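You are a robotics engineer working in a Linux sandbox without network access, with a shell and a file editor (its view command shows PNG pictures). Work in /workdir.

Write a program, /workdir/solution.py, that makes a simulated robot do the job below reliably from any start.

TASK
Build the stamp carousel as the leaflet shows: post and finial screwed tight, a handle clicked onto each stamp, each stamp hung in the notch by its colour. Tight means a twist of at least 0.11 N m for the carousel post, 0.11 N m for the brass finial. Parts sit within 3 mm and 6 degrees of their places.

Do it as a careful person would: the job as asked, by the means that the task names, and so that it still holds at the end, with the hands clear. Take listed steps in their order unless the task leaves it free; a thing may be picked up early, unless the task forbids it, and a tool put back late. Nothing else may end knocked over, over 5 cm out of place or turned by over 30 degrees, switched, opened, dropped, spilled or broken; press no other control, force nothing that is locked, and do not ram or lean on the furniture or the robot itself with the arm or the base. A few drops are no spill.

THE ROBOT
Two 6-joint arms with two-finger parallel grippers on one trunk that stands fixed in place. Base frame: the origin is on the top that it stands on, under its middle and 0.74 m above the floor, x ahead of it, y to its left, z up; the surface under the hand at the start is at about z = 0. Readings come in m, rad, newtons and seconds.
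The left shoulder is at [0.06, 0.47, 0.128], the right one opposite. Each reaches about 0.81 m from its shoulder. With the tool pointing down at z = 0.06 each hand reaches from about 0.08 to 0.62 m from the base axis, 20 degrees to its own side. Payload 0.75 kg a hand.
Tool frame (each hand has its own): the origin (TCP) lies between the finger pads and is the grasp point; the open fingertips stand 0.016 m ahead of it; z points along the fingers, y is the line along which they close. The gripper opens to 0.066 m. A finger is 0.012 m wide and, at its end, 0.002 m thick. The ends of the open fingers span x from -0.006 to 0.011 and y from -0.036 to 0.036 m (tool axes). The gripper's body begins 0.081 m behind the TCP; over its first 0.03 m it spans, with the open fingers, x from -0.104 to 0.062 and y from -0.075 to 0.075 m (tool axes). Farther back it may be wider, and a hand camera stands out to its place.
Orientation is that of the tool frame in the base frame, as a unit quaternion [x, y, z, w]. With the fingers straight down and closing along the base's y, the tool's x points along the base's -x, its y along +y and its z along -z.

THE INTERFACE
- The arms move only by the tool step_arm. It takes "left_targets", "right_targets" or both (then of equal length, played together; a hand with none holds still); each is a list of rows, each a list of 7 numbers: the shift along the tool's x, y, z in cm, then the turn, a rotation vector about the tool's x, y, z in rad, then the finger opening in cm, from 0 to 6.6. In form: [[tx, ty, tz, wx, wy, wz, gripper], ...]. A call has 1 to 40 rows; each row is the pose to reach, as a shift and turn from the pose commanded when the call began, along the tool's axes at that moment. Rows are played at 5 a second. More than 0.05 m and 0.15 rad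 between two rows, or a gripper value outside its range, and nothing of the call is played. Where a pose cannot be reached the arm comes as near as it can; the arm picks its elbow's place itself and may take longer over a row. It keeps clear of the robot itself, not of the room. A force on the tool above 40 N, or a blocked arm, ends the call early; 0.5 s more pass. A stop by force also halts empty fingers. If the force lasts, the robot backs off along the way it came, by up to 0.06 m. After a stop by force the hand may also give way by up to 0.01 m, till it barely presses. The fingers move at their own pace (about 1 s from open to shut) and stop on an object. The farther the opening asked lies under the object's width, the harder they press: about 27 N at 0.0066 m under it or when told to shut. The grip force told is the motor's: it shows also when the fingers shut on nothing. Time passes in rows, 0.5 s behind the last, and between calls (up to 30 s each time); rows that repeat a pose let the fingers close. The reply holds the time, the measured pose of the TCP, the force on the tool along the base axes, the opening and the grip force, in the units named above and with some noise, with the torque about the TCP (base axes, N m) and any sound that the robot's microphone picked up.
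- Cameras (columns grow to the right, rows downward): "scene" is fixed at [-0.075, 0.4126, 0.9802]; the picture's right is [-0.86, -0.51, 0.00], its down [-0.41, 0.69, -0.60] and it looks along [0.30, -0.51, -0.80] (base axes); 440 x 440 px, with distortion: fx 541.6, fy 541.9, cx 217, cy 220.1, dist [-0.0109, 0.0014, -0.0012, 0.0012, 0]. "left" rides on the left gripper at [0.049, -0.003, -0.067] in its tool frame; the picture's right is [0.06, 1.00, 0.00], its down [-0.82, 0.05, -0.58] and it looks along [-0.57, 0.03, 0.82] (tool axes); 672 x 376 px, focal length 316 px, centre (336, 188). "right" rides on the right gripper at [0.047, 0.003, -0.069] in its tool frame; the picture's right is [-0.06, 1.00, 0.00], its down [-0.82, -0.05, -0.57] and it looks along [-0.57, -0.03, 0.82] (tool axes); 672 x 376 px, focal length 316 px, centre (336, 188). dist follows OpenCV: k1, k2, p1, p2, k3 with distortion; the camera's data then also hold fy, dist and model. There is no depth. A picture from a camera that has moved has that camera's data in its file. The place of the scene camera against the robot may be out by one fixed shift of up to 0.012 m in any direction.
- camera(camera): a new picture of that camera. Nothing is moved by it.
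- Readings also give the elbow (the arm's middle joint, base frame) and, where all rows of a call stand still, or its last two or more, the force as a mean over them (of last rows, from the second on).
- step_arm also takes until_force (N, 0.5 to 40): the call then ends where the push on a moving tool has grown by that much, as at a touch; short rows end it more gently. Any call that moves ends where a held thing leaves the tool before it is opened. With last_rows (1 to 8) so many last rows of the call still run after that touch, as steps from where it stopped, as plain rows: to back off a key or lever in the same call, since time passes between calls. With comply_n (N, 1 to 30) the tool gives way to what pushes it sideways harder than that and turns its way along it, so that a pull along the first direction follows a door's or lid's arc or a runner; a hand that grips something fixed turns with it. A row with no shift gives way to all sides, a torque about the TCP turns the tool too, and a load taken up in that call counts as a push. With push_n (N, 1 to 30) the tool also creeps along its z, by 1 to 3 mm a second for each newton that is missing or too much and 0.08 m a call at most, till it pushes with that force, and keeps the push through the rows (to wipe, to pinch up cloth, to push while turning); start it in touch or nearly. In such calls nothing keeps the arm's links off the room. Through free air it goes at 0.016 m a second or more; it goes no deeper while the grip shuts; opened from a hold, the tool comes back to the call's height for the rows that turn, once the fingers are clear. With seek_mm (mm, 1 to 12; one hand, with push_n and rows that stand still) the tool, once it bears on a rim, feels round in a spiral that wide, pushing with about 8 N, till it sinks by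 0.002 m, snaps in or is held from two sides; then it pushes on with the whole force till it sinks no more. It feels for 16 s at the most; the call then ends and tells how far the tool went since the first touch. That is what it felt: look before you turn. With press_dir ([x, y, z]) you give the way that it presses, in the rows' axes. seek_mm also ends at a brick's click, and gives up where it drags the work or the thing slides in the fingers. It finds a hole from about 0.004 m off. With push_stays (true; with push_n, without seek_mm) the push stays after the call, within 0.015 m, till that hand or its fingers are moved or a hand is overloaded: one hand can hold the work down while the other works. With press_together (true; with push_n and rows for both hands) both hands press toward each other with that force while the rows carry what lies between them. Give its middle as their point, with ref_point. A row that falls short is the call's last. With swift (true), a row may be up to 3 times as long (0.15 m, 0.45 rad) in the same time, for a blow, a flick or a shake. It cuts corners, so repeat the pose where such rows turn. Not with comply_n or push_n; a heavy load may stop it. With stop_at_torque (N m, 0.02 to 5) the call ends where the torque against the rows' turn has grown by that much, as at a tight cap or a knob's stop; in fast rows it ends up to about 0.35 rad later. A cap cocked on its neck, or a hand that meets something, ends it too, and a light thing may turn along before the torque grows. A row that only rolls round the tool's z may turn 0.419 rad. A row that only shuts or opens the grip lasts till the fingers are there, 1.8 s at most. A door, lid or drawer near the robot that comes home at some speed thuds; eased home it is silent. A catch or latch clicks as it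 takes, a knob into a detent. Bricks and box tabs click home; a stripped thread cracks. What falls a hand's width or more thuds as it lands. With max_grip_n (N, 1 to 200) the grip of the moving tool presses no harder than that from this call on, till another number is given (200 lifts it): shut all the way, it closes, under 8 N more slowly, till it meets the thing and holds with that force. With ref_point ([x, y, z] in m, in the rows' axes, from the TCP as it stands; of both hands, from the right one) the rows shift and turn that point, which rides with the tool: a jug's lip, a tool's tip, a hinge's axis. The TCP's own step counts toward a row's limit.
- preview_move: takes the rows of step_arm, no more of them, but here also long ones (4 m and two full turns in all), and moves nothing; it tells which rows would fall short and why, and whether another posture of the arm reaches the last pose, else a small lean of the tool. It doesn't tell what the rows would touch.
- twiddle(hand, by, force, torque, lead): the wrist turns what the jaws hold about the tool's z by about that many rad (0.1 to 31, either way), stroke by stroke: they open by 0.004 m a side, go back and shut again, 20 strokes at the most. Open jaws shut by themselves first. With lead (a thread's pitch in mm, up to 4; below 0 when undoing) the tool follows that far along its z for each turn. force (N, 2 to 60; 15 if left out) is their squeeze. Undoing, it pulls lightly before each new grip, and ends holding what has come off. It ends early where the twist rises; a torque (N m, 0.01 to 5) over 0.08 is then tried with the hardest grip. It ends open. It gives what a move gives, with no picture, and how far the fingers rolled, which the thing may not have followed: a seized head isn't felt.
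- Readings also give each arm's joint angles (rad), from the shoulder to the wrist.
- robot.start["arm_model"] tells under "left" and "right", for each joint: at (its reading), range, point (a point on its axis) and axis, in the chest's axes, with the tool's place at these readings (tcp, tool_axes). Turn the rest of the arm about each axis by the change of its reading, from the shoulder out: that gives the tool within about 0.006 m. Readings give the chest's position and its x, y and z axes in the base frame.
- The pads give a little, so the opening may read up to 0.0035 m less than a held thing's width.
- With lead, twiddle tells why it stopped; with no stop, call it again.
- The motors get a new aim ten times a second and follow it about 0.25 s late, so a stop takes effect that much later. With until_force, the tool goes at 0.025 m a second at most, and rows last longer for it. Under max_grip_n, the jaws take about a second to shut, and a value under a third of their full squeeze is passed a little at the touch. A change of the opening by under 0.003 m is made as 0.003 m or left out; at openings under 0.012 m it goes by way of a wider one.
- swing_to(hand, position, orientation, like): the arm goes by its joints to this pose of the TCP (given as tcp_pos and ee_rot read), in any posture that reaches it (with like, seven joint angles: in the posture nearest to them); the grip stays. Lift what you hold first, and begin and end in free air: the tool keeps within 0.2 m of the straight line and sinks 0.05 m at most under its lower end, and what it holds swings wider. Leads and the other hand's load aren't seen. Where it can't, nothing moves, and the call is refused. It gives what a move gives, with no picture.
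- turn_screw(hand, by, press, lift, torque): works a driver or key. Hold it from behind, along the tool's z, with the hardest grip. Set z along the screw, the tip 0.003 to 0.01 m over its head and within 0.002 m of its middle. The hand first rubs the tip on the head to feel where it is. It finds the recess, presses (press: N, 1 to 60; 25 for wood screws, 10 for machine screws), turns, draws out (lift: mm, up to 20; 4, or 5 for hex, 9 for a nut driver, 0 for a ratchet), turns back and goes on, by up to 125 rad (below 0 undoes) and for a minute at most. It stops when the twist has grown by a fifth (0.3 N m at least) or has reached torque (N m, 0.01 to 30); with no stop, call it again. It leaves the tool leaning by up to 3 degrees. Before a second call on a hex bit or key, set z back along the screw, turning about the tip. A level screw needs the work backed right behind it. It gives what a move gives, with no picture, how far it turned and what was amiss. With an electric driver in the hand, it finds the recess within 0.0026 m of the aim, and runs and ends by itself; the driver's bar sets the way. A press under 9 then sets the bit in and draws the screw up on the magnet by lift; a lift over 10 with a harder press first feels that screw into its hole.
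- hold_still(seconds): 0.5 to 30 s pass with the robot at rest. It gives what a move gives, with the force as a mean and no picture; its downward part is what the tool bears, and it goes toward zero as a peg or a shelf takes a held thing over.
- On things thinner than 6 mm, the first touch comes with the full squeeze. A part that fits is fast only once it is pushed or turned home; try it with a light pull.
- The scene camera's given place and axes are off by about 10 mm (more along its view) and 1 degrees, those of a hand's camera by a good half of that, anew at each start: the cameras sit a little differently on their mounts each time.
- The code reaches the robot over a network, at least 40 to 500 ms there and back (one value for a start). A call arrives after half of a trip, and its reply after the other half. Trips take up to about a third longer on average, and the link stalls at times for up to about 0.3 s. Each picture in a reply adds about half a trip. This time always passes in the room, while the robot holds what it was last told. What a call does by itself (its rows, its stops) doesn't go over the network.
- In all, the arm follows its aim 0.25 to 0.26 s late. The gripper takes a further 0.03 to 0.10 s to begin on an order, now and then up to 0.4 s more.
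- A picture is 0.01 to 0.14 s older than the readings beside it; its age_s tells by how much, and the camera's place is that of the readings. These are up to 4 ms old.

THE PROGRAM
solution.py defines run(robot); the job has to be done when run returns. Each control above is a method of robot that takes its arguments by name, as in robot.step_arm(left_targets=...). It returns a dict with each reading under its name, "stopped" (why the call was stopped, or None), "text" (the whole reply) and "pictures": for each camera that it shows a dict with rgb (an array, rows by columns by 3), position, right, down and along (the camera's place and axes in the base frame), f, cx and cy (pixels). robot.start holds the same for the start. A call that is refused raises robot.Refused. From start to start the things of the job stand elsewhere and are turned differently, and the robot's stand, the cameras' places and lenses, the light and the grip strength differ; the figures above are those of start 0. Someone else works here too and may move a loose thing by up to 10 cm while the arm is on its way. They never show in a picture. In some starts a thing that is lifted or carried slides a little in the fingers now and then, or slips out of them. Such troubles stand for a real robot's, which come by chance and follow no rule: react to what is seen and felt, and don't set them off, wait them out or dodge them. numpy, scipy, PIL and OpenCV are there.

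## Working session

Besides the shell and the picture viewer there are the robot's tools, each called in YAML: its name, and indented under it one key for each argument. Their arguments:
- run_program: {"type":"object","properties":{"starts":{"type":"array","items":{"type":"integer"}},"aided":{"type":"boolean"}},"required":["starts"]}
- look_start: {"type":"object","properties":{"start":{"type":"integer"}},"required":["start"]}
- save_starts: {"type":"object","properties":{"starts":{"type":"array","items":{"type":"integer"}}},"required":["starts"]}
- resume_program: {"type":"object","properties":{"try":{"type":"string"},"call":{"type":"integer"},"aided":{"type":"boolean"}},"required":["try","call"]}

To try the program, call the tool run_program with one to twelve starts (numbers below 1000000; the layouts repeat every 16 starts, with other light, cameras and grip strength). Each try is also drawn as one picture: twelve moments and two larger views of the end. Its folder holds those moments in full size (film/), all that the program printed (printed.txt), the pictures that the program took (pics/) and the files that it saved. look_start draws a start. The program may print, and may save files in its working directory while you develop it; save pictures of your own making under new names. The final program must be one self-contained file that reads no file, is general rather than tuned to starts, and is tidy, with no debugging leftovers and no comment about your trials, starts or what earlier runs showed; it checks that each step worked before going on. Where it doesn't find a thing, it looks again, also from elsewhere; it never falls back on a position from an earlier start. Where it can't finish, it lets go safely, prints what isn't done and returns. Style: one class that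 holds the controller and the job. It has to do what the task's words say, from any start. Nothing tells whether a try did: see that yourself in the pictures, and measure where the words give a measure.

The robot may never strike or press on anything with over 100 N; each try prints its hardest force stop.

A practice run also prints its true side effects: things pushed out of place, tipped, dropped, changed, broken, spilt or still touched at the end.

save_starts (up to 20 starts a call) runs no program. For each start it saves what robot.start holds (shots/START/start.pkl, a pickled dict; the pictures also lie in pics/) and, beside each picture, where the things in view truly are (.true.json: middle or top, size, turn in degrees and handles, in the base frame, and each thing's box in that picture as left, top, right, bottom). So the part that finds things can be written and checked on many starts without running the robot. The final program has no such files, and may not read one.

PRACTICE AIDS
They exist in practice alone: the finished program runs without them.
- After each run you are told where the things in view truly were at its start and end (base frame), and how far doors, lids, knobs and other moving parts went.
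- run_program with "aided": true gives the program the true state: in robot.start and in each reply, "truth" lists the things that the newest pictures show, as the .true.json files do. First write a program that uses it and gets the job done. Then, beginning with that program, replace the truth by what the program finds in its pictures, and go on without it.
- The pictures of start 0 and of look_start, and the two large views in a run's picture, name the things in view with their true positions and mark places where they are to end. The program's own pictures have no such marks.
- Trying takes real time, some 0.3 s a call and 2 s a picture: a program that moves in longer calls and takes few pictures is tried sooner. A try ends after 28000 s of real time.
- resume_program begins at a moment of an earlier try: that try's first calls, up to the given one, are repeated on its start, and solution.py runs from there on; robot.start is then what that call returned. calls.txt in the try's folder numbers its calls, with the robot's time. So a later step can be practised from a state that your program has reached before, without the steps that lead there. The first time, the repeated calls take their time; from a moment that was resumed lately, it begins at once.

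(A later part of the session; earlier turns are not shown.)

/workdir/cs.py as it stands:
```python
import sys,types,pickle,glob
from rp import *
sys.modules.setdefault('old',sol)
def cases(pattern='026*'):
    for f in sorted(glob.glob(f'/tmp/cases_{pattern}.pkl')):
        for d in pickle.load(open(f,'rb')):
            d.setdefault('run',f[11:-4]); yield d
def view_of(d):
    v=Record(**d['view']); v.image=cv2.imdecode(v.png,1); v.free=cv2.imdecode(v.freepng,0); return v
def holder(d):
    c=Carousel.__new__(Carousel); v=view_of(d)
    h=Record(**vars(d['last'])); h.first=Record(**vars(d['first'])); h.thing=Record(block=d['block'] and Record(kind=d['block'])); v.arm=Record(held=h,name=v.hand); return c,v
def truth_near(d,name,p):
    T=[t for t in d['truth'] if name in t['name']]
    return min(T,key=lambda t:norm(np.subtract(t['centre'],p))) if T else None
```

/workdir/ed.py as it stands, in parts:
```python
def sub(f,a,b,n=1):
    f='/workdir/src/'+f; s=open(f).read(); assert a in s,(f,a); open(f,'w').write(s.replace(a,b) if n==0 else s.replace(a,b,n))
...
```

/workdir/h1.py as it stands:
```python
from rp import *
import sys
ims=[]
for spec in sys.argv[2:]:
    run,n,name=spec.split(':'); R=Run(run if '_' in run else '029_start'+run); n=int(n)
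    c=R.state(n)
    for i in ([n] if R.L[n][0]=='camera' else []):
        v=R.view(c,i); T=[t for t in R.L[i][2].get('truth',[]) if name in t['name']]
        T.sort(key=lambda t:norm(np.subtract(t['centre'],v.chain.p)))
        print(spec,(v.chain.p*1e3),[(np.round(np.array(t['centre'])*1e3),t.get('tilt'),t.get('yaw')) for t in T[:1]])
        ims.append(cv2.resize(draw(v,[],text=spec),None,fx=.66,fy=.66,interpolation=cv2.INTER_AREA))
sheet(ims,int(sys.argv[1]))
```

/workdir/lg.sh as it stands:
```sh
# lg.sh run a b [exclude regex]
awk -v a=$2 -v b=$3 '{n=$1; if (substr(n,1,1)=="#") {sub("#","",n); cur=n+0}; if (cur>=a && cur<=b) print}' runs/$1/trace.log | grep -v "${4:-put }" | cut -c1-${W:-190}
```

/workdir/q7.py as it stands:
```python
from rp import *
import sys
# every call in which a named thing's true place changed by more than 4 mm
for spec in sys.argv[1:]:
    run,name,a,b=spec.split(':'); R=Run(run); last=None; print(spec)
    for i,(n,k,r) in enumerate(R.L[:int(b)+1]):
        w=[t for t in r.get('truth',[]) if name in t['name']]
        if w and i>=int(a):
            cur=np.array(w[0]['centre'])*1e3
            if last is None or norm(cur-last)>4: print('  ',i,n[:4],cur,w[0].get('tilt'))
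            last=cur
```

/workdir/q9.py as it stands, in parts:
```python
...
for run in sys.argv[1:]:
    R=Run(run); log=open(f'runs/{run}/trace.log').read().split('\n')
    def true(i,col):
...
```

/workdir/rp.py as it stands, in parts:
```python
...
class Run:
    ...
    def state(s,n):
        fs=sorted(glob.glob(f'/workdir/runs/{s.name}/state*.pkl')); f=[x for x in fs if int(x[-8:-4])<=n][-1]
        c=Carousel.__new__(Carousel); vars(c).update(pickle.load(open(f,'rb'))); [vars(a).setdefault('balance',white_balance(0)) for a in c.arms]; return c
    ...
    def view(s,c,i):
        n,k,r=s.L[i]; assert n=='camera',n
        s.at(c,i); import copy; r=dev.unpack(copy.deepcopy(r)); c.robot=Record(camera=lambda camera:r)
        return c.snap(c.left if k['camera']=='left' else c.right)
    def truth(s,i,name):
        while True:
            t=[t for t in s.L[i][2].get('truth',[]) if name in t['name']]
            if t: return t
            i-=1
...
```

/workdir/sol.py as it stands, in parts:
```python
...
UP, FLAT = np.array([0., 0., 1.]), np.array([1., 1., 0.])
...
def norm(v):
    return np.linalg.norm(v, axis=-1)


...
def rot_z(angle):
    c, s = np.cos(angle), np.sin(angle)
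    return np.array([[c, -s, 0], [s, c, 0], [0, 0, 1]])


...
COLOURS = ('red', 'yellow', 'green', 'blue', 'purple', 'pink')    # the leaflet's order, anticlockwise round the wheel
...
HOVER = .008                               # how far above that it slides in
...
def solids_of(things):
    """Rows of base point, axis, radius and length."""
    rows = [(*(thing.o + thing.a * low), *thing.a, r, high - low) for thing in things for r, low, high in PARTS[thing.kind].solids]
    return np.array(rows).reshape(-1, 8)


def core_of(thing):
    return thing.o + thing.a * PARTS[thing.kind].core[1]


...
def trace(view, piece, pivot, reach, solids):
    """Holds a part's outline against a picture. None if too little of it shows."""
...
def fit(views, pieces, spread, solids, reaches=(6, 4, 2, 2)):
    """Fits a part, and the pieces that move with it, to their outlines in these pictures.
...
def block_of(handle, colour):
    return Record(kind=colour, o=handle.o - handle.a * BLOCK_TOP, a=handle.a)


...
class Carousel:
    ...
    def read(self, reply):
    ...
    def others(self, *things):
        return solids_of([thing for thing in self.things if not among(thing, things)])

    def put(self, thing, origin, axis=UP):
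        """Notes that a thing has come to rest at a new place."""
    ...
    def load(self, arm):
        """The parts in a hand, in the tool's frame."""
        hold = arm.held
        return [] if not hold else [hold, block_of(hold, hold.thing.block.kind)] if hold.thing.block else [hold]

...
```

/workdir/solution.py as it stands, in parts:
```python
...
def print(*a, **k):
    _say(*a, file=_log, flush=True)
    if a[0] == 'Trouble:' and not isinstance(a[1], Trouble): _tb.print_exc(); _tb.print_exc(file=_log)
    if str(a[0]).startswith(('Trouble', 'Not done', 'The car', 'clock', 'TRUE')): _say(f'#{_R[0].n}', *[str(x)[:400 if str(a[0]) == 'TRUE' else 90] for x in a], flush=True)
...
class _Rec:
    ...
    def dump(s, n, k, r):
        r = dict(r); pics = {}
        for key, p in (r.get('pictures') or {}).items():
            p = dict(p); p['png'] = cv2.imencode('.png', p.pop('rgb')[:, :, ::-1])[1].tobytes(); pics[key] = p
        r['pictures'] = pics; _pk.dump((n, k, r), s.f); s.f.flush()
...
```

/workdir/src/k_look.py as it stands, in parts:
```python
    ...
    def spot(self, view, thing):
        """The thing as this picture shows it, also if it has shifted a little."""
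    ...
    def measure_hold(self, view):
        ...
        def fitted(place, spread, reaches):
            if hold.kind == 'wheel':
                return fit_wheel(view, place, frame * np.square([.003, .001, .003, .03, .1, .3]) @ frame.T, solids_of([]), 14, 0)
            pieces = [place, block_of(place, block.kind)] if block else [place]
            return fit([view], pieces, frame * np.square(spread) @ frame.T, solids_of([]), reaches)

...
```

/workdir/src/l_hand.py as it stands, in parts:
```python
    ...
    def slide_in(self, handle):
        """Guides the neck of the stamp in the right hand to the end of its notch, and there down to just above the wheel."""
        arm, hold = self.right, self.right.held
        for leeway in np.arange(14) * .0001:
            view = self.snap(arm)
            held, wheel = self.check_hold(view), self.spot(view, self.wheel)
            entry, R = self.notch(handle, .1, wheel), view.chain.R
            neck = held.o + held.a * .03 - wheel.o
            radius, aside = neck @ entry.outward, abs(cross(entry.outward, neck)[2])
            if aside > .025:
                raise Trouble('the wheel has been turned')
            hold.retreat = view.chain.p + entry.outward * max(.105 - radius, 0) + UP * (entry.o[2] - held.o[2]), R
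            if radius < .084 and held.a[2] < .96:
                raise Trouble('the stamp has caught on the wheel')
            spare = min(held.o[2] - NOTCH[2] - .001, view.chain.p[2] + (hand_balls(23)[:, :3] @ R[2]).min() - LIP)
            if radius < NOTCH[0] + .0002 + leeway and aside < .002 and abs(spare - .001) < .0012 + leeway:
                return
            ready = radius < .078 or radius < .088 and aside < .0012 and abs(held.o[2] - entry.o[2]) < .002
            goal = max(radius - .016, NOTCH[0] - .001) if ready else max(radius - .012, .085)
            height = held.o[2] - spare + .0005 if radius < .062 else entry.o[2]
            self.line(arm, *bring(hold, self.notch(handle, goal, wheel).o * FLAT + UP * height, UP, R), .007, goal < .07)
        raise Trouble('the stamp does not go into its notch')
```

```bash
cd /workdir && export OMP_NUM_THREADS=1 OPENBLAS_NUM_THREADS=1; W=220 bash lg.sh 035_start49 600 935 "press\|settle\|measure_hold\|spot  \|lower\|release\|slide_in\|insert\|TEXT" | grep -v "forget handle\[   -0" | awk '/#(6[0-9][0-9]|7[0-9][0-9])/ && !/check_notches/ {next} {print}' | cut -c1-260 | tail -42; python3 h1.py 3 035_start49:587:handle 035_start49:592:handle 035_start49:816:red 035_start49:853:red 035_start49:891:red 035_start49:929:red
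```

```text
  #850 t1515 put handle[367.7 -73.1  18.1]a[-80.3  58.2 -12.7] [367.7 -73.1  17.8] [-803.3  582.  -126.8] -> 
#850 t1515 add_stamp red[ 406.1  205.6   13.6]a[ 99.3  10.4   4.9]
  #850 t1515 make_stamp red[ 406.1  205.6   13.6]a[ 99.3  10.4   4.9]
    #850 t1515 relocate [red[ 406.1  205.6   13.6]a[ 99.3  10.4   4.9]]
      #850 t1515 pick L red[ 406.1  205.6   13.6]a[ 99.3  10.4   4.9] lean45 skew0 price0.0 c0.3 open50
Trouble: the red is not where it was
#853 t1533 free_hands 
#855 t1537 review 
  #888 t1600 check_seat [,,,,,,,,,,,,,,,] handle[ 294.2 -206.2   66.8] [ 29.   50.2  66.8]
    #888 t1600 forget handle[ 294.2 -206.2   66.8]
  #888 t1600 check_seat [,,,,,,,,,,,,,,,] handle[ 376.7 -148.8   66.8] [ 29.  -50.2  66.8]
    #888 t1600 forget handle[ 376.7 -148.8   66.8]
  #888 t1600 check_seat [,,,,,,,,,,,,,,,] handle[ 327.4 -253.8   66.8] [-29.   50.2  66.8]
    #888 t1600 forget handle[ 327.4 -253.8   66.8]
  #888 t1600 check_seat [,,,,,,,,,,,,,,,] handle[ 409.8 -196.4   66.8] [-29.  -50.2  66.8]
    #888 t1600 forget handle[ 409.8 -196.4   66.8]
  #888 t1600 check_seat [,,,,,,,,,,,,,,,] handle[ 385.2 -248.9   66.8] [-58.    0.   66.8]
    #888 t1600 forget handle[ 385.2 -248.9   66.8]
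#888 t1600 add_stamp red[ 406.5  205.    12.6]a[ 99.   12.7   6.5]
  #888 t1600 make_stamp red[ 406.5  205.    12.6]a[ 99.   12.7   6.5]
    #888 t1600 relocate [red[ 406.5  205.    12.6]a[ 99.   12.7   6.5]]
      #888 t1600 pick L red[ 406.5  205.    12.6]a[ 99.   12.7   6.5] lean45 skew0 price0.0 c0.6 open50
Trouble: the red is not where it was
#891 t1614 free_hands 
#893 t1618 review 
  #926 t1680 check_seat [,,,,,,,,,,,,,,,] handle[ 294.2 -206.2   66.8] [ 29.   50.2  66.8]
    #926 t1680 forget handle[ 294.2 -206.2   66.8]
  #926 t1680 check_seat [,,,,,,,,,,,,,,,] handle[ 376.6 -148.8   66.8] [ 29.  -50.2  66.8]
    #926 t1680 forget handle[ 376.6 -148.8   66.8]
  #926 t1680 check_seat [,,,,,,,,,,,,,,,] handle[ 327.3 -253.8   66.8] [-29.   50.2  66.8]
    #926 t1680 forget handle[ 327.3 -253.8   66.8]
  #926 t1680 check_seat [,,,,,,,,,,,,,,,] handle[ 409.8 -196.4   66.8] [-29.  -50.2  66.8]
    #926 t1680 forget handle[ 409.8 -196.4   66.8]
  #926 t1680 check_seat [,,,,,,,,,,,,,,,] handle[ 385.1 -248.9   66.8] [-58.    0.   66.8]
    #926 t1680 forget handle[ 385.1 -248.9   66.8]
#926 t1680 add_stamp red[ 406.7  205.2   11.8]a[ 99.1  11.8   5.4]
  #926 t1680 make_stamp red[ 406.7  205.2   11.8]a[ 99.1  11.8   5.4]
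    #926 t1680 relocate [red[ 406.7  205.2   11.8]a[ 99.1  11.8   5.4]]
      #926 t1680 pick L red[ 406.7  205.2   11.8]a[ 99.1  11.8   5.4] lean45 skew0 price0.0 c1.1 open50
Trouble: the red is not where it was
#929 t1696 free_hands 
#931 t1701 review 
035_start49:587:handle [ 287.5 -156.    51.7] [(array([ 275., -155.,   14.]), 97, 74.0)]
035_start49:592:handle [ 287.5 -156.5   47.4] [(array([ 275., -155.,   39.]), 97, 74.0)]
035_start49:816:red [ 321.5 -155.7  171.1] [(array([371., -77.,  18.]), 96, 64.0)]
035_start49:853:red [434.3 205.6  73.9] [(array([371., -77.,  18.]), 96, 64.0)]
035_start49:891:red [434.2 205.7  73.3] [(array([371., -77.,  18.]), 96, 64.0)]
035_start49:929:red [435.  206.2  70.9] [(array([371., -77.,  18.]), 96, 64.0)]
```

View /workdir/v/m.png

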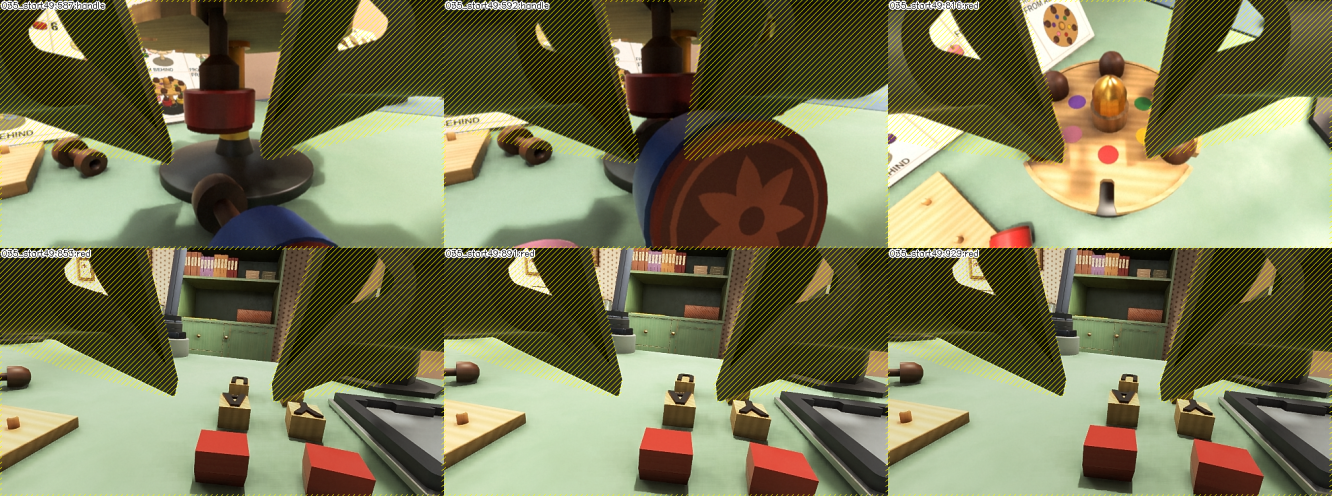

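```bash
cd /workdir && export OMP_NUM_THREADS=1 OPENBLAS_NUM_THREADS=1; W=200 bash lg.sh 035_start52 536 562 "press\|check_seat\|settle" | tail -22; grep -h check_notches runs/035_start52/trace.log | sed 's/ t[0-9]* check_notches  -> yaw//; s/ tilt[0-9]//g; s/ z-4[0-9]//g' | grep -o "#[0-9]*\|red:[01][^y^g^b^p^T]*\|TRUE red r[0-9]*" | tr '\n' ' '; echo;  W=200 bash lg.sh 035_start52 125 182 "press\|check_seat\|settle" | tail -16; python3 q7.py 035_start52:finial:0:225; python3 h1.py 3 035_start52:546:red 035_start52:548:red 035_start52:550:red 035_start52:552:red 035_start52:954:red 035_start52:956:red
```

```text
      #536 t773 forget handle[   -0.    -0. -1000.]
      #538 t774 measure_hold  -> handle[401.3 -95.2  45.7] in hand [ 2.7  0.   7. ] w23.3 
    #539 t780 slide_in handle[   -0.    -0. -1000.]
      #540 t780 measure_hold  -> handle[217.6 -64.1  77.1] in hand [ 2.9  0.   6.9] w23.3 
      #540 t780 spot  wheel[ 249.4 -159.6   96.2] -> wheel[ 249.  -158.7   96.3]s0.85/0.7
      #542 t782 measure_hold  -> handle[220.2 -75.2  72.4] in hand [ 2.9  0.   6.9] w23.3 
      #542 t782 spot  wheel[ 249.4 -159.6   96.2] -> wheel[ 249.  -158.8   96.3]s0.94/0.9
      #544 t783 measure_hold  -> handle[219.7 -78.5  72.9] in hand [ 2.9  0.   6.8] w23.3 
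      #544 t783 spot  wheel[ 249.4 -159.6   96.2] -> wheel[ 249.  -159.    96.7]s0.93/1.1
      #546 t784 measure_hold  -> handle[221.  -79.   74.1] in hand [ 2.9  0.   6.9] w23.3 
      #546 t784 spot  wheel[ 249.4 -159.6   96.2] -> wheel[ 249.1 -159.1   96.6]s0.94/1.2
      #548 t786 measure_hold  -> handle[222.5 -78.1  73.1] in hand [ 2.9  0.   6.9] w23.3 
      #548 t786 spot  wheel[ 249.4 -159.6   96.2] -> wheel[ 248.9 -158.8   96.7]s0.94/1.0
      #550 t788 measure_hold  -> handle[227.3 -93.   74.8] in hand [ 2.9  0.   7. ] w23.3 
      #550 t788 spot  wheel[ 249.4 -159.6   96.2] -> wheel[ 249.4 -158.7   96.4]s0.83/1.5
      #552 t791 measure_hold  -> handle[ 210.7 -111.8   84. ]a[ 51.2  19.9  83.6] in hand [ 5.  -0.1  3.8] w23.3 
      #552 t791 spot  wheel[ 249.4 -159.6   96.2] -> wheel[ 249.4 -159.5   95.8]s0.75/2.0
Trouble: the stamp has caught on the wheel
#552 t791 free_hands 
  #554 t796 place_held R True
    #557 t808 measure_hold  -> handle[ 382.  -270.    35.6] in hand [ 4.8  0.   3.8] w23.3 
    #561 t813 lower R 61.7 -> 3.1
#322 #324 #421 red:1[ 0.8  0.6 -0. ]a[-0.4  4.7 99.9]s0.91/1.0  TRUE red r57 #638 red:1  TRUE red r61 #713 red:1  TRUE red r61 #787 red:1[ 2.9  3.4 -0. ]s1.00/0.3  TRUE red r62 #858 red:1[ 2.4  1.2  0. ]s0.95/0.4  TRUE red r61 #952 red:1  TRUE red r62 #954 red:1[ 2.8  3.2 -0. ]s0.99/0.6  TRUE red r62 #956 red:1[ 2.1  2.5 -0. ]s0.88/0.6  TRUE red r62 
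  #129 t183 put wheel[ 251.2 -159.9   96. ] [ 251.2 -159.9   96. ] -> 
  #130 t183 spot  wheel[ 250.2 -159.9   96.6] -> wheel[ 250.  -159.9   97.2]s0.91/6.8
#130 t183 screw_on finial[ 196.9 -363.5   -0. ]
  #130 t183 pick R finial[ 196.9 -363.5   -0. ] lean0 skew0.0 price0.0 c1.8 open39
Trouble: the finial is not where it was
#132 t186 free_hands 
#134 t189 review 
  #168 t237 forget finial[ 196.9 -363.2   -0. ]
    #168 t237 forget finial[ 196.9 -363.2   -0. ]
#168 t237 screw_on finial[ 250.2 -159.9  123.2]
  #169 t243 screw finial[ 250.2 -159.9  123.2]
    #172 t247 roll R -2734.0 -> q5 -2.74 tq -0.04 [ 250.  -158.5  185.9] F[2.1, 2.9, 1.5] w36.0
    #173 t247 spot  wheel[ 250.1 -159.9   96.8] -> wheel[ 250.1 -159.8   97.2]s0.90/6.2
Trouble: the fingers have missed the finial
#180 t256 free_hands 
#182 t259 review 
035_start52:finial:0:225
   0 star [ 184. -363.   14.] 0
   131 step [ 188. -422.   14.] 0
   220 step [ 204. -425.   38.] 0
   221 step [ 372. -276.   33.] 0
   223 step [ 372. -276.   15.] 1
035_start52:546:red [219.1 -81.  124.2] [(array([ 278., -118.,   61.]), 1, -135.0)]
035_start52:548:red [220.6 -80.  123.2] [(array([ 278., -118.,   61.]), 1, -135.0)]
035_start52:550:red [225.3 -95.1 125. ] [(array([ 278., -118.,   61.]), 1, -135.0)]
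035_start52:552:red [ 229.4 -106.9  124. ] [(array([ 278., -118.,   61.]), 1, -135.0)]
035_start52:954:red [ 210.6 -152.6  200. ] [(array([ 279., -113.,   62.]), 0, -139.0)]
035_start52:956:red [ 273.8 -192.3  199.5] [(array([ 279., -113.,   62.]), 0, -139.0)]
```

View /workdir/v/m.png

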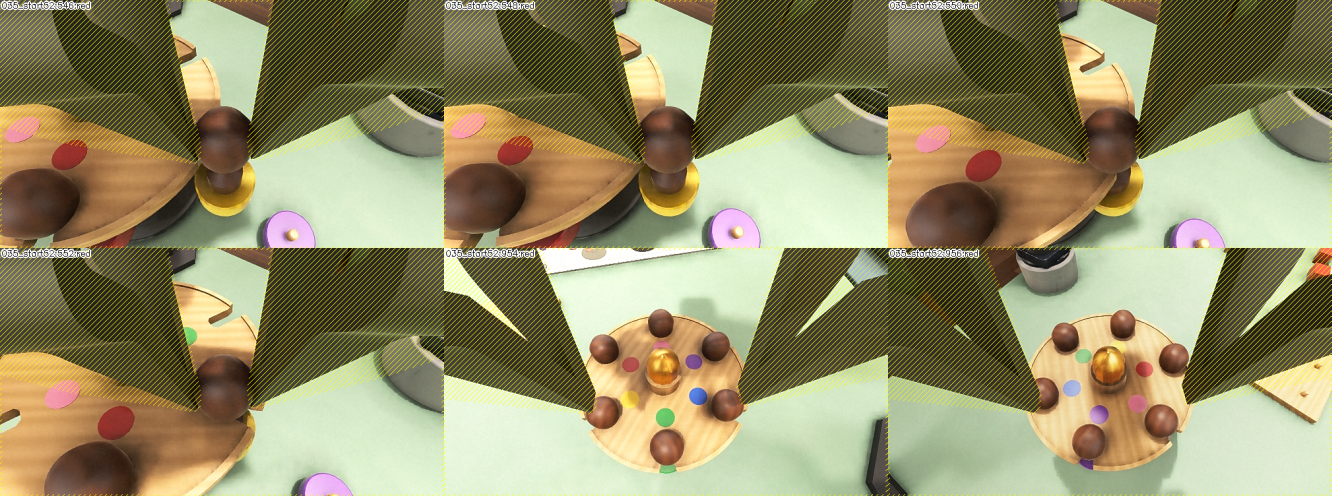

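```bash
cd /workdir && export OMP_NUM_THREADS=1 OPENBLAS_NUM_THREADS=1; cat > q10.py <<'E'
from rp import *
R=Run('035_start52')
for i in range(549,558): print(i,[(np.round(np.array(t['centre'])*1e3),t['tilt']) for t in R.L[i][2].get('truth',[]) if 'yellow' in t['name'] or 'wheel' in t['name']])
E
python3 q10.py; cat replay.py | head -50; cat h10.py
```

```text
549 [(array([ 239., -160.,  108.]), 1), (array([217., -94.,  70.]), 1)]
550 [(array([ 239., -160.,  108.]), 1), (array([217., -94.,  70.]), 1)]
551 [(array([ 239., -160.,  108.]), 1), (array([ 221., -105.,   69.]), 1)]
552 [(array([ 239., -160.,  108.]), 1), (array([ 221., -105.,   69.]), 1)]
553 [(array([ 239., -160.,  108.]), 1), (array([ 221., -106.,   69.]), 1)]
554 [(array([ 238., -141.,  117.]), 10), (array([216., -67.,  59.]), 0)]
555 [(array([ 239., -160.,  108.]), 1), (array([ 358., -211.,  234.]), 28)]
556 [(array([ 239., -160.,  108.]), 1), (array([ 376., -244.,   34.]), 33)]
557 [(array([ 239., -160.,  108.]), 1), (array([ 376., -244.,   34.]), 33)]
"""replay.py run : replays a run with its own solution.py and saves every measure_hold / spot case to /tmp/cases_<run>.pkl"""
import sys,pickle,copy,dev,types,numpy as np,os
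name=sys.argv[1]; src=open(f'/workdir/runs/{name}/solution.py').read(); tail=src[src.index('SCRIPT='):] if 'SCRIPT=' in src else ''
src=src.split('# ======== development trace')[0]; M=types.ModuleType('old'); exec(src,M.__dict__); exec(tail.split('SCRIPT=',1)[0]+'' ,M.__dict__) if 0 else None
import re
SCRIPT=eval(re.findall(r'^SCRIPT=(.*)$',open(f'/workdir/runs/{name}/solution.py').read(),re.M)[-1]); RESUME=eval(re.findall(r'^RESUME=(.*)$',open(f'/workdir/runs/{name}/solution.py').read(),re.M)[-1])
class End(BaseException): pass
class Fake:
    class Refused(Exception): pass
    def __init__(s):
        s.f=open(f'/workdir/runs/{name}/log.pkl','rb'); s.n=0; s.truth=[]; s.start=dev.unpack(pickle.load(s.f)[2])
    def __getattr__(s,call):
        def f(**kw):
            try: n,k,r=pickle.load(s.f)
            except Exception: raise End()
            s.n+=1
            if n!=call: print('diverged at',s.n,n,call); raise End()
            s.truth=r.get('truth') or s.truth
            return dev.unpack(r)
        return f
R=Fake(); c=M.Carousel(R); cases=[]
import cv2
def light(v):
    d={k:x for k,x in vars(v).items() if k not in('arm','image','free','sightings')}; d=copy.deepcopy(d); d['hand']=v.arm.name; d['png']=cv2.imencode('.png',v.image)[1]; d['freepng']=cv2.imencode('.png',v.free)[1]; return d
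def plain(t): return t and M.Record(kind=t.kind,o=np.array(t.o),a=np.array(t.a))
mh=M.Carousel.measure_hold; sp=M.Carousel.spot
def measure_hold(self,view):
    h=view.arm.held; d=dict(what='hold',n=R.n,view=light(view),first=plain(h.first),last=plain(h),block=h.thing.block and h.thing.block.kind,truth=R.truth,things=[plain(t) for t in self.things],yaw=self.wheel_yaw)
    r=mh(self,view); d['result']=plain(r); cases.append(d); return r
def spot(self,view,thing):
    d=dict(what='spot',n=R.n,view=light(view),thing=plain(thing),held=[plain(h) for h in self.load(view.arm)],truth=R.truth,things=[plain(t) for t in self.things if t is not thing],yaw=self.wheel_yaw,result=None); cases.append(d)
    r=sp(self,view,thing); d['result']=plain(r); return r
M.Carousel.measure_hold=measure_hold; M.Carousel.spot=spot
try:
    if RESUME: vars(c).update(pickle.load(open(RESUME,'rb'))); c.read(R.start); c.survey=lambda:None
    exec(SCRIPT,M.__dict__,dict(c=c))
except End: pass
pickle.dump(cases,open(f'/tmp/cases_{name}.pkl','wb')); print(name,R.n,len(cases))
from cs import *
import time,sys
names={'handle':'handle','finial':'finial','post':'carousel post','wheel':'wheel'}
H={'handle':.028,'finial':.0135,'post':.053,'wheel':.012}
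bad=[];N=0;t0=time.time()
for run in sys.argv[1:]:
    rows=[]
    for d in cases(run):
        if d['what']!='hold' or d['last'].kind=='wheel' or (run=='029_start25' and d['n']>650): continue
        c,v=holder(d); r=c.measure_hold(v); k=r.kind; h=H.get(k,.0145); t=truth_near(d,names.get(k,k+' stamp'),v.chain.p)
        if not t or norm(t['centre']-v.chain.p)>.08: continue
        rows.append((d,r,v.arm.held.seen,r.o+r.a*h-t['centre'],np.degrees(np.arccos(np.clip(r.a[2],-1,1)))-(t.get('tilt') or 0),d['result'].o+d['result'].a*h-t['centre'],np.degrees(np.arccos(np.clip(d['result'].a[2],-1,1)))-(t.get('tilt') or 0)))
    m=np.median([r[3] for r in rows],axis=0); N+=len(rows)
    for d,r,seen,e,tilt,e0,tilt0 in rows:
        if not seen or norm(e-m)>.005 or abs(tilt)>6 or norm(e0-m)>.005 or abs(tilt0)>6:
            print(run,d['n'],r.kind,d['block'],'' if seen else 'UNSEEN',(e-m)*1e3,round(tilt),'  old',(e0-m)*1e3,round(tilt0))
print(N,time.time()-t0)
```

```bash
cd /workdir && export OMP_NUM_THREADS=1 OPENBLAS_NUM_THREADS=1; cat > /tmp/e.py <<'E'
from ed import *
sub('k_look.py',"return fit([view], pieces, frame * np.square(spread) @ frame.T, solids_of([]), reaches)","return fit([view], pieces, frame * np.square(spread) @ frame.T, self.others(), reaches)")
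sub('l_hand.py',"UP * (entry.o[2] - held.o[2]), R","UP * np.clip(entry.o[2] - held.o[2], 0, HOVER), R")
E
PYTHONPATH=. python3 /tmp/e.py && python3 build.py; cat > q11.py <<'E'
from rp import *
import sys,re,glob
rows=[]
for run in sys.argv[1:]:
    R=Run(run); log=open(f'runs/{run}/trace.log').read()
    for n in [int(x) for x in re.findall(r'#(\d+) t\d+ check_notches',log)]:
        c=R.state(n+3); 
        if c.anchor is not c.wheel: continue
        if not c.wheel.spot: c.put(c.wheel,c.wheel.o)
        c.right.held=None; v=R.view(c,n)
        try: w=c.spot(v,c.wheel)
        except Trouble: continue
        shift=w.o-c.wheel.o; W=R.truth(n,'wheel')[0]
        for h in c.handles:
            if h.seat is None: continue
            k=COLOURS.index(h.block.kind); F=rot_z(np.radians(W['yaw']-90+60*k))
            ds=[(np.subtract(t['centre'],W['centre']))@F for t in R.L[n][2]['truth'] if 'handle' in t['name']]
            ds=[d for d in ds if norm(d[:2]-[.058,0])<.01]
            if not ds: continue
            out=[]
            for spread in ([.008,.008,.0027,.026,.026,.026],[.008,.008,.0004,.01,.01,.01]):
                p=Record(kind='handle',o=h.o+shift,a=UP)
                f=fit([v],[p,block_of(p,h.block.kind)],spread,c.others(h,h.block),(10,6,3,2))
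                if f: out.append(np.r_[((core_of(f)-core_of(p))@rot_z(c.wheel_yaw+k*np.pi/3))[:2]*1e3+[58,0],f.score,f.shown,f.traces[0].shown,f.traces[0].score])
            if len(out)==2: rows.append(np.r_[ds[0][:2]*1e3,out[0],out[1],int(run[9:]),n,k])
pickle.dump(np.array(rows),open('/tmp/notch_%s.pkl'%sys.argv[1][:3],'wb'))
E
python3 q11.py $(cd runs; ls -d 035_*) & python3 q11.py $(cd runs; ls -d 034_*); wait; cat > q12.py <<'E'
import pickle,numpy as np,glob
np.set_printoptions(precision=2,suppress=True,linewidth=200)
A=np.concatenate([pickle.load(open(f,'rb')) for f in glob.glob('/tmp/notch_*.pkl')])
for o in (2,8):
  print('spread',o)
  for lo,hi in ((0,.2),(.2,.3),(.3,.45),(.45,.6),(.6,3)):
    for s0,s1 in ((0,.8),(.8,2)):
      m=(A[:,o+3]>=lo)&(A[:,o+3]<hi)&(A[:,o+2]>=s0)&(A[:,o+2]<s1); e=A[m,o:o+2]-A[m,:2]
      if m.any(): print('  shown',lo,hi,'score',s0,m.sum(),'mean',e.mean(0),'sd',e.std(0),'max',abs(e).max(0))
print(A[A[:,0]>59.9][:,[14,15,16,0,1,8,9,10,11]])
E
python3 q12.py
```

```text
spread 2
  shown 0 0.2 score 0 8 mean [-1.87  1.59] sd [1.52 1.65] max [4.69 4.36]
  shown 0 0.2 score 0.8 29 mean [0.02 0.37] sd [0.64 0.77] max [1.35 2.87]
  shown 0.2 0.3 score 0 4 mean [-1.3   1.28] sd [1.43 1.27] max [3.58 3.45]
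  shown 0.2 0.3 score 0.8 31 mean [0.09 0.33] sd [0.56 1.18] max [1.54 3.66]
  shown 0.3 0.45 score 0 10 mean [-2.76 -0.87] sd [1.27 2.03] max [4.02 3.89]
  shown 0.3 0.45 score 0.8 106 mean [ 0.69 -0.03] sd [0.84 0.66] max [2.98 2.36]
  shown 0.45 0.6 score 0 12 mean [-0.73 -0.03] sd [1.22 0.87] max [4.38 2.02]
  shown 0.45 0.6 score 0.8 73 mean [ 0.28 -0.04] sd [0.87 0.75] max [4.24 3.81]
  shown 0.6 3 score 0 7 mean [1.02 0.12] sd [2.   1.57] max [3.55 3.39]
  shown 0.6 3 score 0.8 157 mean [-0.28 -0.17] sd [0.53 0.62] max [1.81 2.2 ]
spread 8
  shown 0 0.2 score 0 7 mean [-1.64  1.36] sd [1.73 1.78] max [4.42 4.23]
  shown 0 0.2 score 0.8 30 mean [-0.03  0.35] sd [0.59 0.8 ] max [1.14 2.95]
  shown 0.2 0.3 score 0 6 mean [-1.9   2.19] sd [1.29 1.58] max [3.89 4.49]
  shown 0.2 0.3 score 0.8 29 mean [0.11 0.08] sd [0.46 0.76] max [0.92 1.66]
  shown 0.3 0.45 score 0 9 mean [-2.68 -0.26] sd [1.42 2.2 ] max [4.17 3.98]
  shown 0.3 0.45 score 0.8 85 mean [ 0.18 -0.04] sd [0.63 0.55] max [1.83 1.43]
  shown 0.45 0.6 score 0 8 mean [-1.12 -0.53] sd [1.14 0.79] max [3.5  2.18]
  shown 0.45 0.6 score 0.8 90 mean [0.02 0.01] sd [0.63 0.55] max [2.23 1.45]
  shown 0.6 3 score 0 5 mean [0.16 0.73] sd [0.89 1.81] max [1.28 4.18]
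  shown 0.6 3 score 0.8 168 mean [ 0.   -0.19] sd [0.52 0.6 ] max [1.57 2.19]
[[  50.    762.      5.     61.72   -0.43   62.2    -0.47    0.88    1.18]
 [  51.    385.      0.     59.91    0.6    59.77   -0.8     0.89    0.9 ]
 [  51.    472.      0.     59.91   -0.44   59.56   -0.15    0.92    0.15]
 [  51.    677.      0.     60.02   -1.03   59.14   -0.72    1.      0.3 ]
 [  51.    768.      0.     60.41   -0.72   59.62   -0.88    0.98    0.4 ]
 [  51.    907.      0.     60.41   -0.72   59.64   -0.7     0.84    0.75]
 [  51.    909.      0.     60.41   -0.72   56.91   -1.76    0.46    0.58]
 [  51.    911.      0.     60.41   -0.72   59.55   -0.45    0.96    0.65]
 [  49.    812.      2.     59.93   -0.74   56.16   -0.43    0.64    0.41]
 [  49.    814.      2.     59.93   -0.74   59.63   -0.5     0.98    0.65]
 [  49.   1040.      2.     59.93   -0.74   55.85   -0.14    0.65    0.41]
 [  49.   1042.      2.     59.93   -0.74   59.65   -0.52    0.94    0.65]
 [  52.    787.      0.     60.96   -0.01   60.67   -0.22    1.      0.35]
 [  52.    858.      0.     61.07    0.34   61.13   -0.22    0.96    0.38]
 [  52.    954.      0.     61.72   -0.43   60.97   -0.08    1.      0.58]
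 [  52.    956.      0.     61.72   -0.43   60.78   -0.23    0.95    0.56]]
```

```bash
cd /workdir && wc -l src/*.py && cat src/m_job.py
```

```text
    82 src/a_head.py
   105 src/b_arm.py
   169 src/c_parts.py
   253 src/d_vision.py
    72 src/e_world.py
    50 src/f_class.py
   237 src/g_see.py
   102 src/h_room.py
   138 src/i_plan.py
   154 src/j_move.py
   121 src/k_look.py
   298 src/l_hand.py
   214 src/m_job.py
  1995 total
    # ---- the job

    def survey(self):
        views = self.tour()
        self.map_room(views)
        for view in views:
            view.image = view.free = None

    def clear_foot(self):
        """Moves away the loose parts that could not be reached under the wheel; and the foot, if it stands out of reach."""
        small, self.site = [self.post, self.finial] + self.blocks + self.handles, None
        if not self.suits(self.foot.o * FLAT):
            cells = CELLS[::5, ::5].reshape(-1, 3)
            cells = cells[self.room_at(cells, self.scene(self.foot, *small)) > .08]
            prices = norm(cells - self.foot.o) + sum(.02 * (norm(cells - thing.o) < .12) for thing in small)
            self.site = next((site for site in cells[np.argsort(prices)] if self.suits(site, .12)), None)
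        for thing in small:
            least = .145 if thing.kind == 'handle' else .115 if thing is not self.post else .09 * (self.site is not None)
            if thing.spot and norm((core_of(thing) - (self.foot.o if self.site is None else self.site)) * FLAT) < least:
                self.relocate([thing])
        if self.site is not None:
            self.relocate([self.foot])
            self.site = None

    def screw_on(self, thing):
        """Post or finial."""
        arm, (_, rest, home) = self.right, FITS[thing.kind]
        self.need(self.anchor, thing)
        if thing.seat is None:
            if thing is self.post:
                self.clear_foot()
            self.fetch([thing])
            self.insert(self.anchor)
            arm.held = None
            self.seat(thing, UP * rest)
            self.bear_down(arm)
        else:
            self.use(arm)
            arm.opening = OPEN
            self.go(arm, thing.o * FLAT + UP * (top_of(thing) + .035), facing(heading(thing.o - arm.shoulder)))
        self.screw(thing)
        self.seat(thing, UP * home)
        self.release(arm, .05, thing)
        found = self.refit(self.keep(self.snap(arm)), thing, .009, (12, 8, 5, 3, 2))
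        if plain(found, .7) and found.o[2] > rest - .001:
            raise Trouble(f'the {thing.kind} has not gone down its thread')
        thing.done = True

    def put_wheel_on(self):
        arm = self.right
        self.need(self.anchor, self.wheel)
        if self.wheel.seat is None:
            self.use(arm)
            arm.opening = OPEN
            self.go(arm, *self.grip_over(hold_of('wheel'), self.foot))
            view = self.keep(self.snap(arm))
            post = self.spot(view, self.post)
            tip = (post.o + post.a * .1 - view.eye) @ view.R
            self.fetch([self.wheel])
            place_camera(view)
            self.thread_wheel(view.eye + view.R @ tip, view.chain.R)
            self.release(arm, .05)
            self.seat(self.wheel, UP * FITS['wheel'][2])
            self.spot(self.keep(self.snap(arm)), self.wheel)
        self.wheel.done = True

    def handle_of(self, block):
        return next((handle for handle in self.handles if handle.block is block), None)

    def make_stamp(self, block):
        """Stands a handle on a block."""
        arm = self.right
        for _ in range(3):
            over = Record(o=block.o + UP * BLOCK_TOP, a=UP)
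            if upright(block) and block.o[2] < .005 and self.best_grip(arm, hold_of('handle'), over, self.scene(block), 1.6):
                break
            self.relocate([block])
        loose = [handle for handle in self.handles if handle.known and not handle.block]
        if not loose:
            raise Trouble('no handle can be found')
        self.fetch(loose)
        handle = arm.held.thing
        self.insert(block)
        place = self.release(arm, .04)
        handle.block, block.done = block, False
        self.put(handle, place.o * FLAT + UP * BLOCK_TOP)

    def check_notches(self, view):
        """Sees how well the hung stamps sit, as far as this picture shows them."""
        shift = self.spot(view, self.wheel).o - self.wheel.o
        for handle in self.handles:
            found = handle.seat is not None and self.refit(view, handle, .008, (10, 6, 3, 2))
            if found and found.shown > .6:
                miss = (core_of(found) - shift - core_of(handle)) * FLAT
                handle.done = found.score > .5 and norm(miss) < .0022 and norm(found.a[:2]) < .07

    def inspect(self):
        """Looks down on the wheel from two sides."""
        arm = self.right
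        self.need(self.wheel)
        self.use(arm)
        arm.opening = OPEN
        for toward in heading(self.wheel.o - arm.shoulder) + np.array([-1.2, 1.2]):
            self.go(arm, self.wheel.o * FLAT - level(toward) * .04 + UP * .2, facing(toward, -.15))
            self.check_notches(self.keep(self.snap(arm)))

    def hang(self, handle):
        """Takes a stamp by its head, slides it into the notch of its colour and lets it down; or rights one that sits badly."""
        arm, scene, options = self.right, self.scene(handle, handle.block), []
        for hold in (hold_of('handle', lean) for lean in np.radians([0, 15, -15, 28, -28])):
            give = self.notch_grip(handle, hold)
            if handle.seat is None:
                take = upright(handle) and self.best_grip(arm, hold, handle, scene, 4)
            else:
                take = give and Record(**{**vars(give), 'p': give.p + handle.o - give.place.o, 'place': handle})
            if take and give:
                options.append((take.cost + give.cost + 2 * abs(hold.lean), take, give))
        if not options and handle.seat is None:
            return self.relocate([handle])
        if not options:
            raise Trouble('the notch is out of reach')
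        _, take, give = min(options, key=lambda option: option[0])
        if handle.seat is None:
            self.pick(take)
            give = self.notch_grip(handle, arm.held) or give
            self.go(arm, give.p, give.R)
        else:
            self.pick(take, .005)
            arm.held.retreat = give.p, give.R
        self.slide_in(handle)
        self.release(arm, .037)
        self.seat(handle, notch_of(handle.block.kind))
        self.check_notches(self.keep(self.snap(arm)))

    def add_stamp(self, block):
        for _ in range(6):
            self.need(self.wheel, block)
            handle = self.handle_of(block)
            if not handle:
                self.make_stamp(block)
            elif handle.done:
                return
            elif upright(handle) and not block.done:
                self.click(handle)
            else:
                self.hang(handle)
        raise Trouble(f'the {block.kind} stamp is not hung yet')

    def free_hands(self):
        """Backs both hands out of what they were doing, and empties them."""
        for arm in self.arms:
            if arm.held:
                self.grip(arm, 0)
                retreat, arm.held.retreat = arm.held.retreat, None
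                if retreat:
                    self.line(arm, *retreat, .01)
                self.set_down(arm, True)
            elif not arm.parked:
                self.grip(arm, max(arm.opening, arm.width + .012))
                self.rise(arm, .04)

    def attempt(self, step, tries=6):
        """Does a step. After any trouble the hands are freed and the table is looked over before anything else is done."""
        for count in range(min(tries, self.patience)):
            self.whim = level(2.4 * count) * (.4 if count else 0)
            try:
                if self.shaken:
                    self.free_hands()
                    if self.views:
                        self.review()
                self.shaken = False
                step()
                return True
            except Exception as trouble:
                print('Trouble:', trouble)
                self.shaken, self.patience = True, self.patience - 1
        return False

    def withdraw(self):
        """Empties the hands and takes them clear, whatever has happened."""
        for count in range(5):
            try:
                for arm in self.arms:
                    if arm.held and count > 2:
                        self.release(arm, OPEN)
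                if self.shaken:
                    self.free_hands()
                for arm in self.arms:
                    self.park(arm)
                return
            except Exception as trouble:
                print('Trouble:', trouble)
                self.shaken = True

    def build(self):
        """The leaflet's steps in their order."""
        frame = self.survey, partial(self.screw_on, self.post), self.put_wheel_on, partial(self.screw_on, self.finial)
        if all(self.attempt(step) for step in frame):
            for _ in range(3):
                if self.attempt(self.inspect) and all(handle.done for handle in self.handles):
                    break
                for block in self.blocks:
                    self.attempt(partial(self.add_stamp, block))

    def run(self):
        self.build()
        self.withdraw()
        undone = [f'the {thing.kind}' for thing in self.parts[1:4] if not thing.done]
        undone += [f'the {block.kind} stamp' for block in self.blocks if not any(h.done and h.block is block for h in self.handles)]
        print('Not done: ' + ', '.join(undone) if undone else 'The carousel is built.')


def run(robot):
    Carousel(robot).run()
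```

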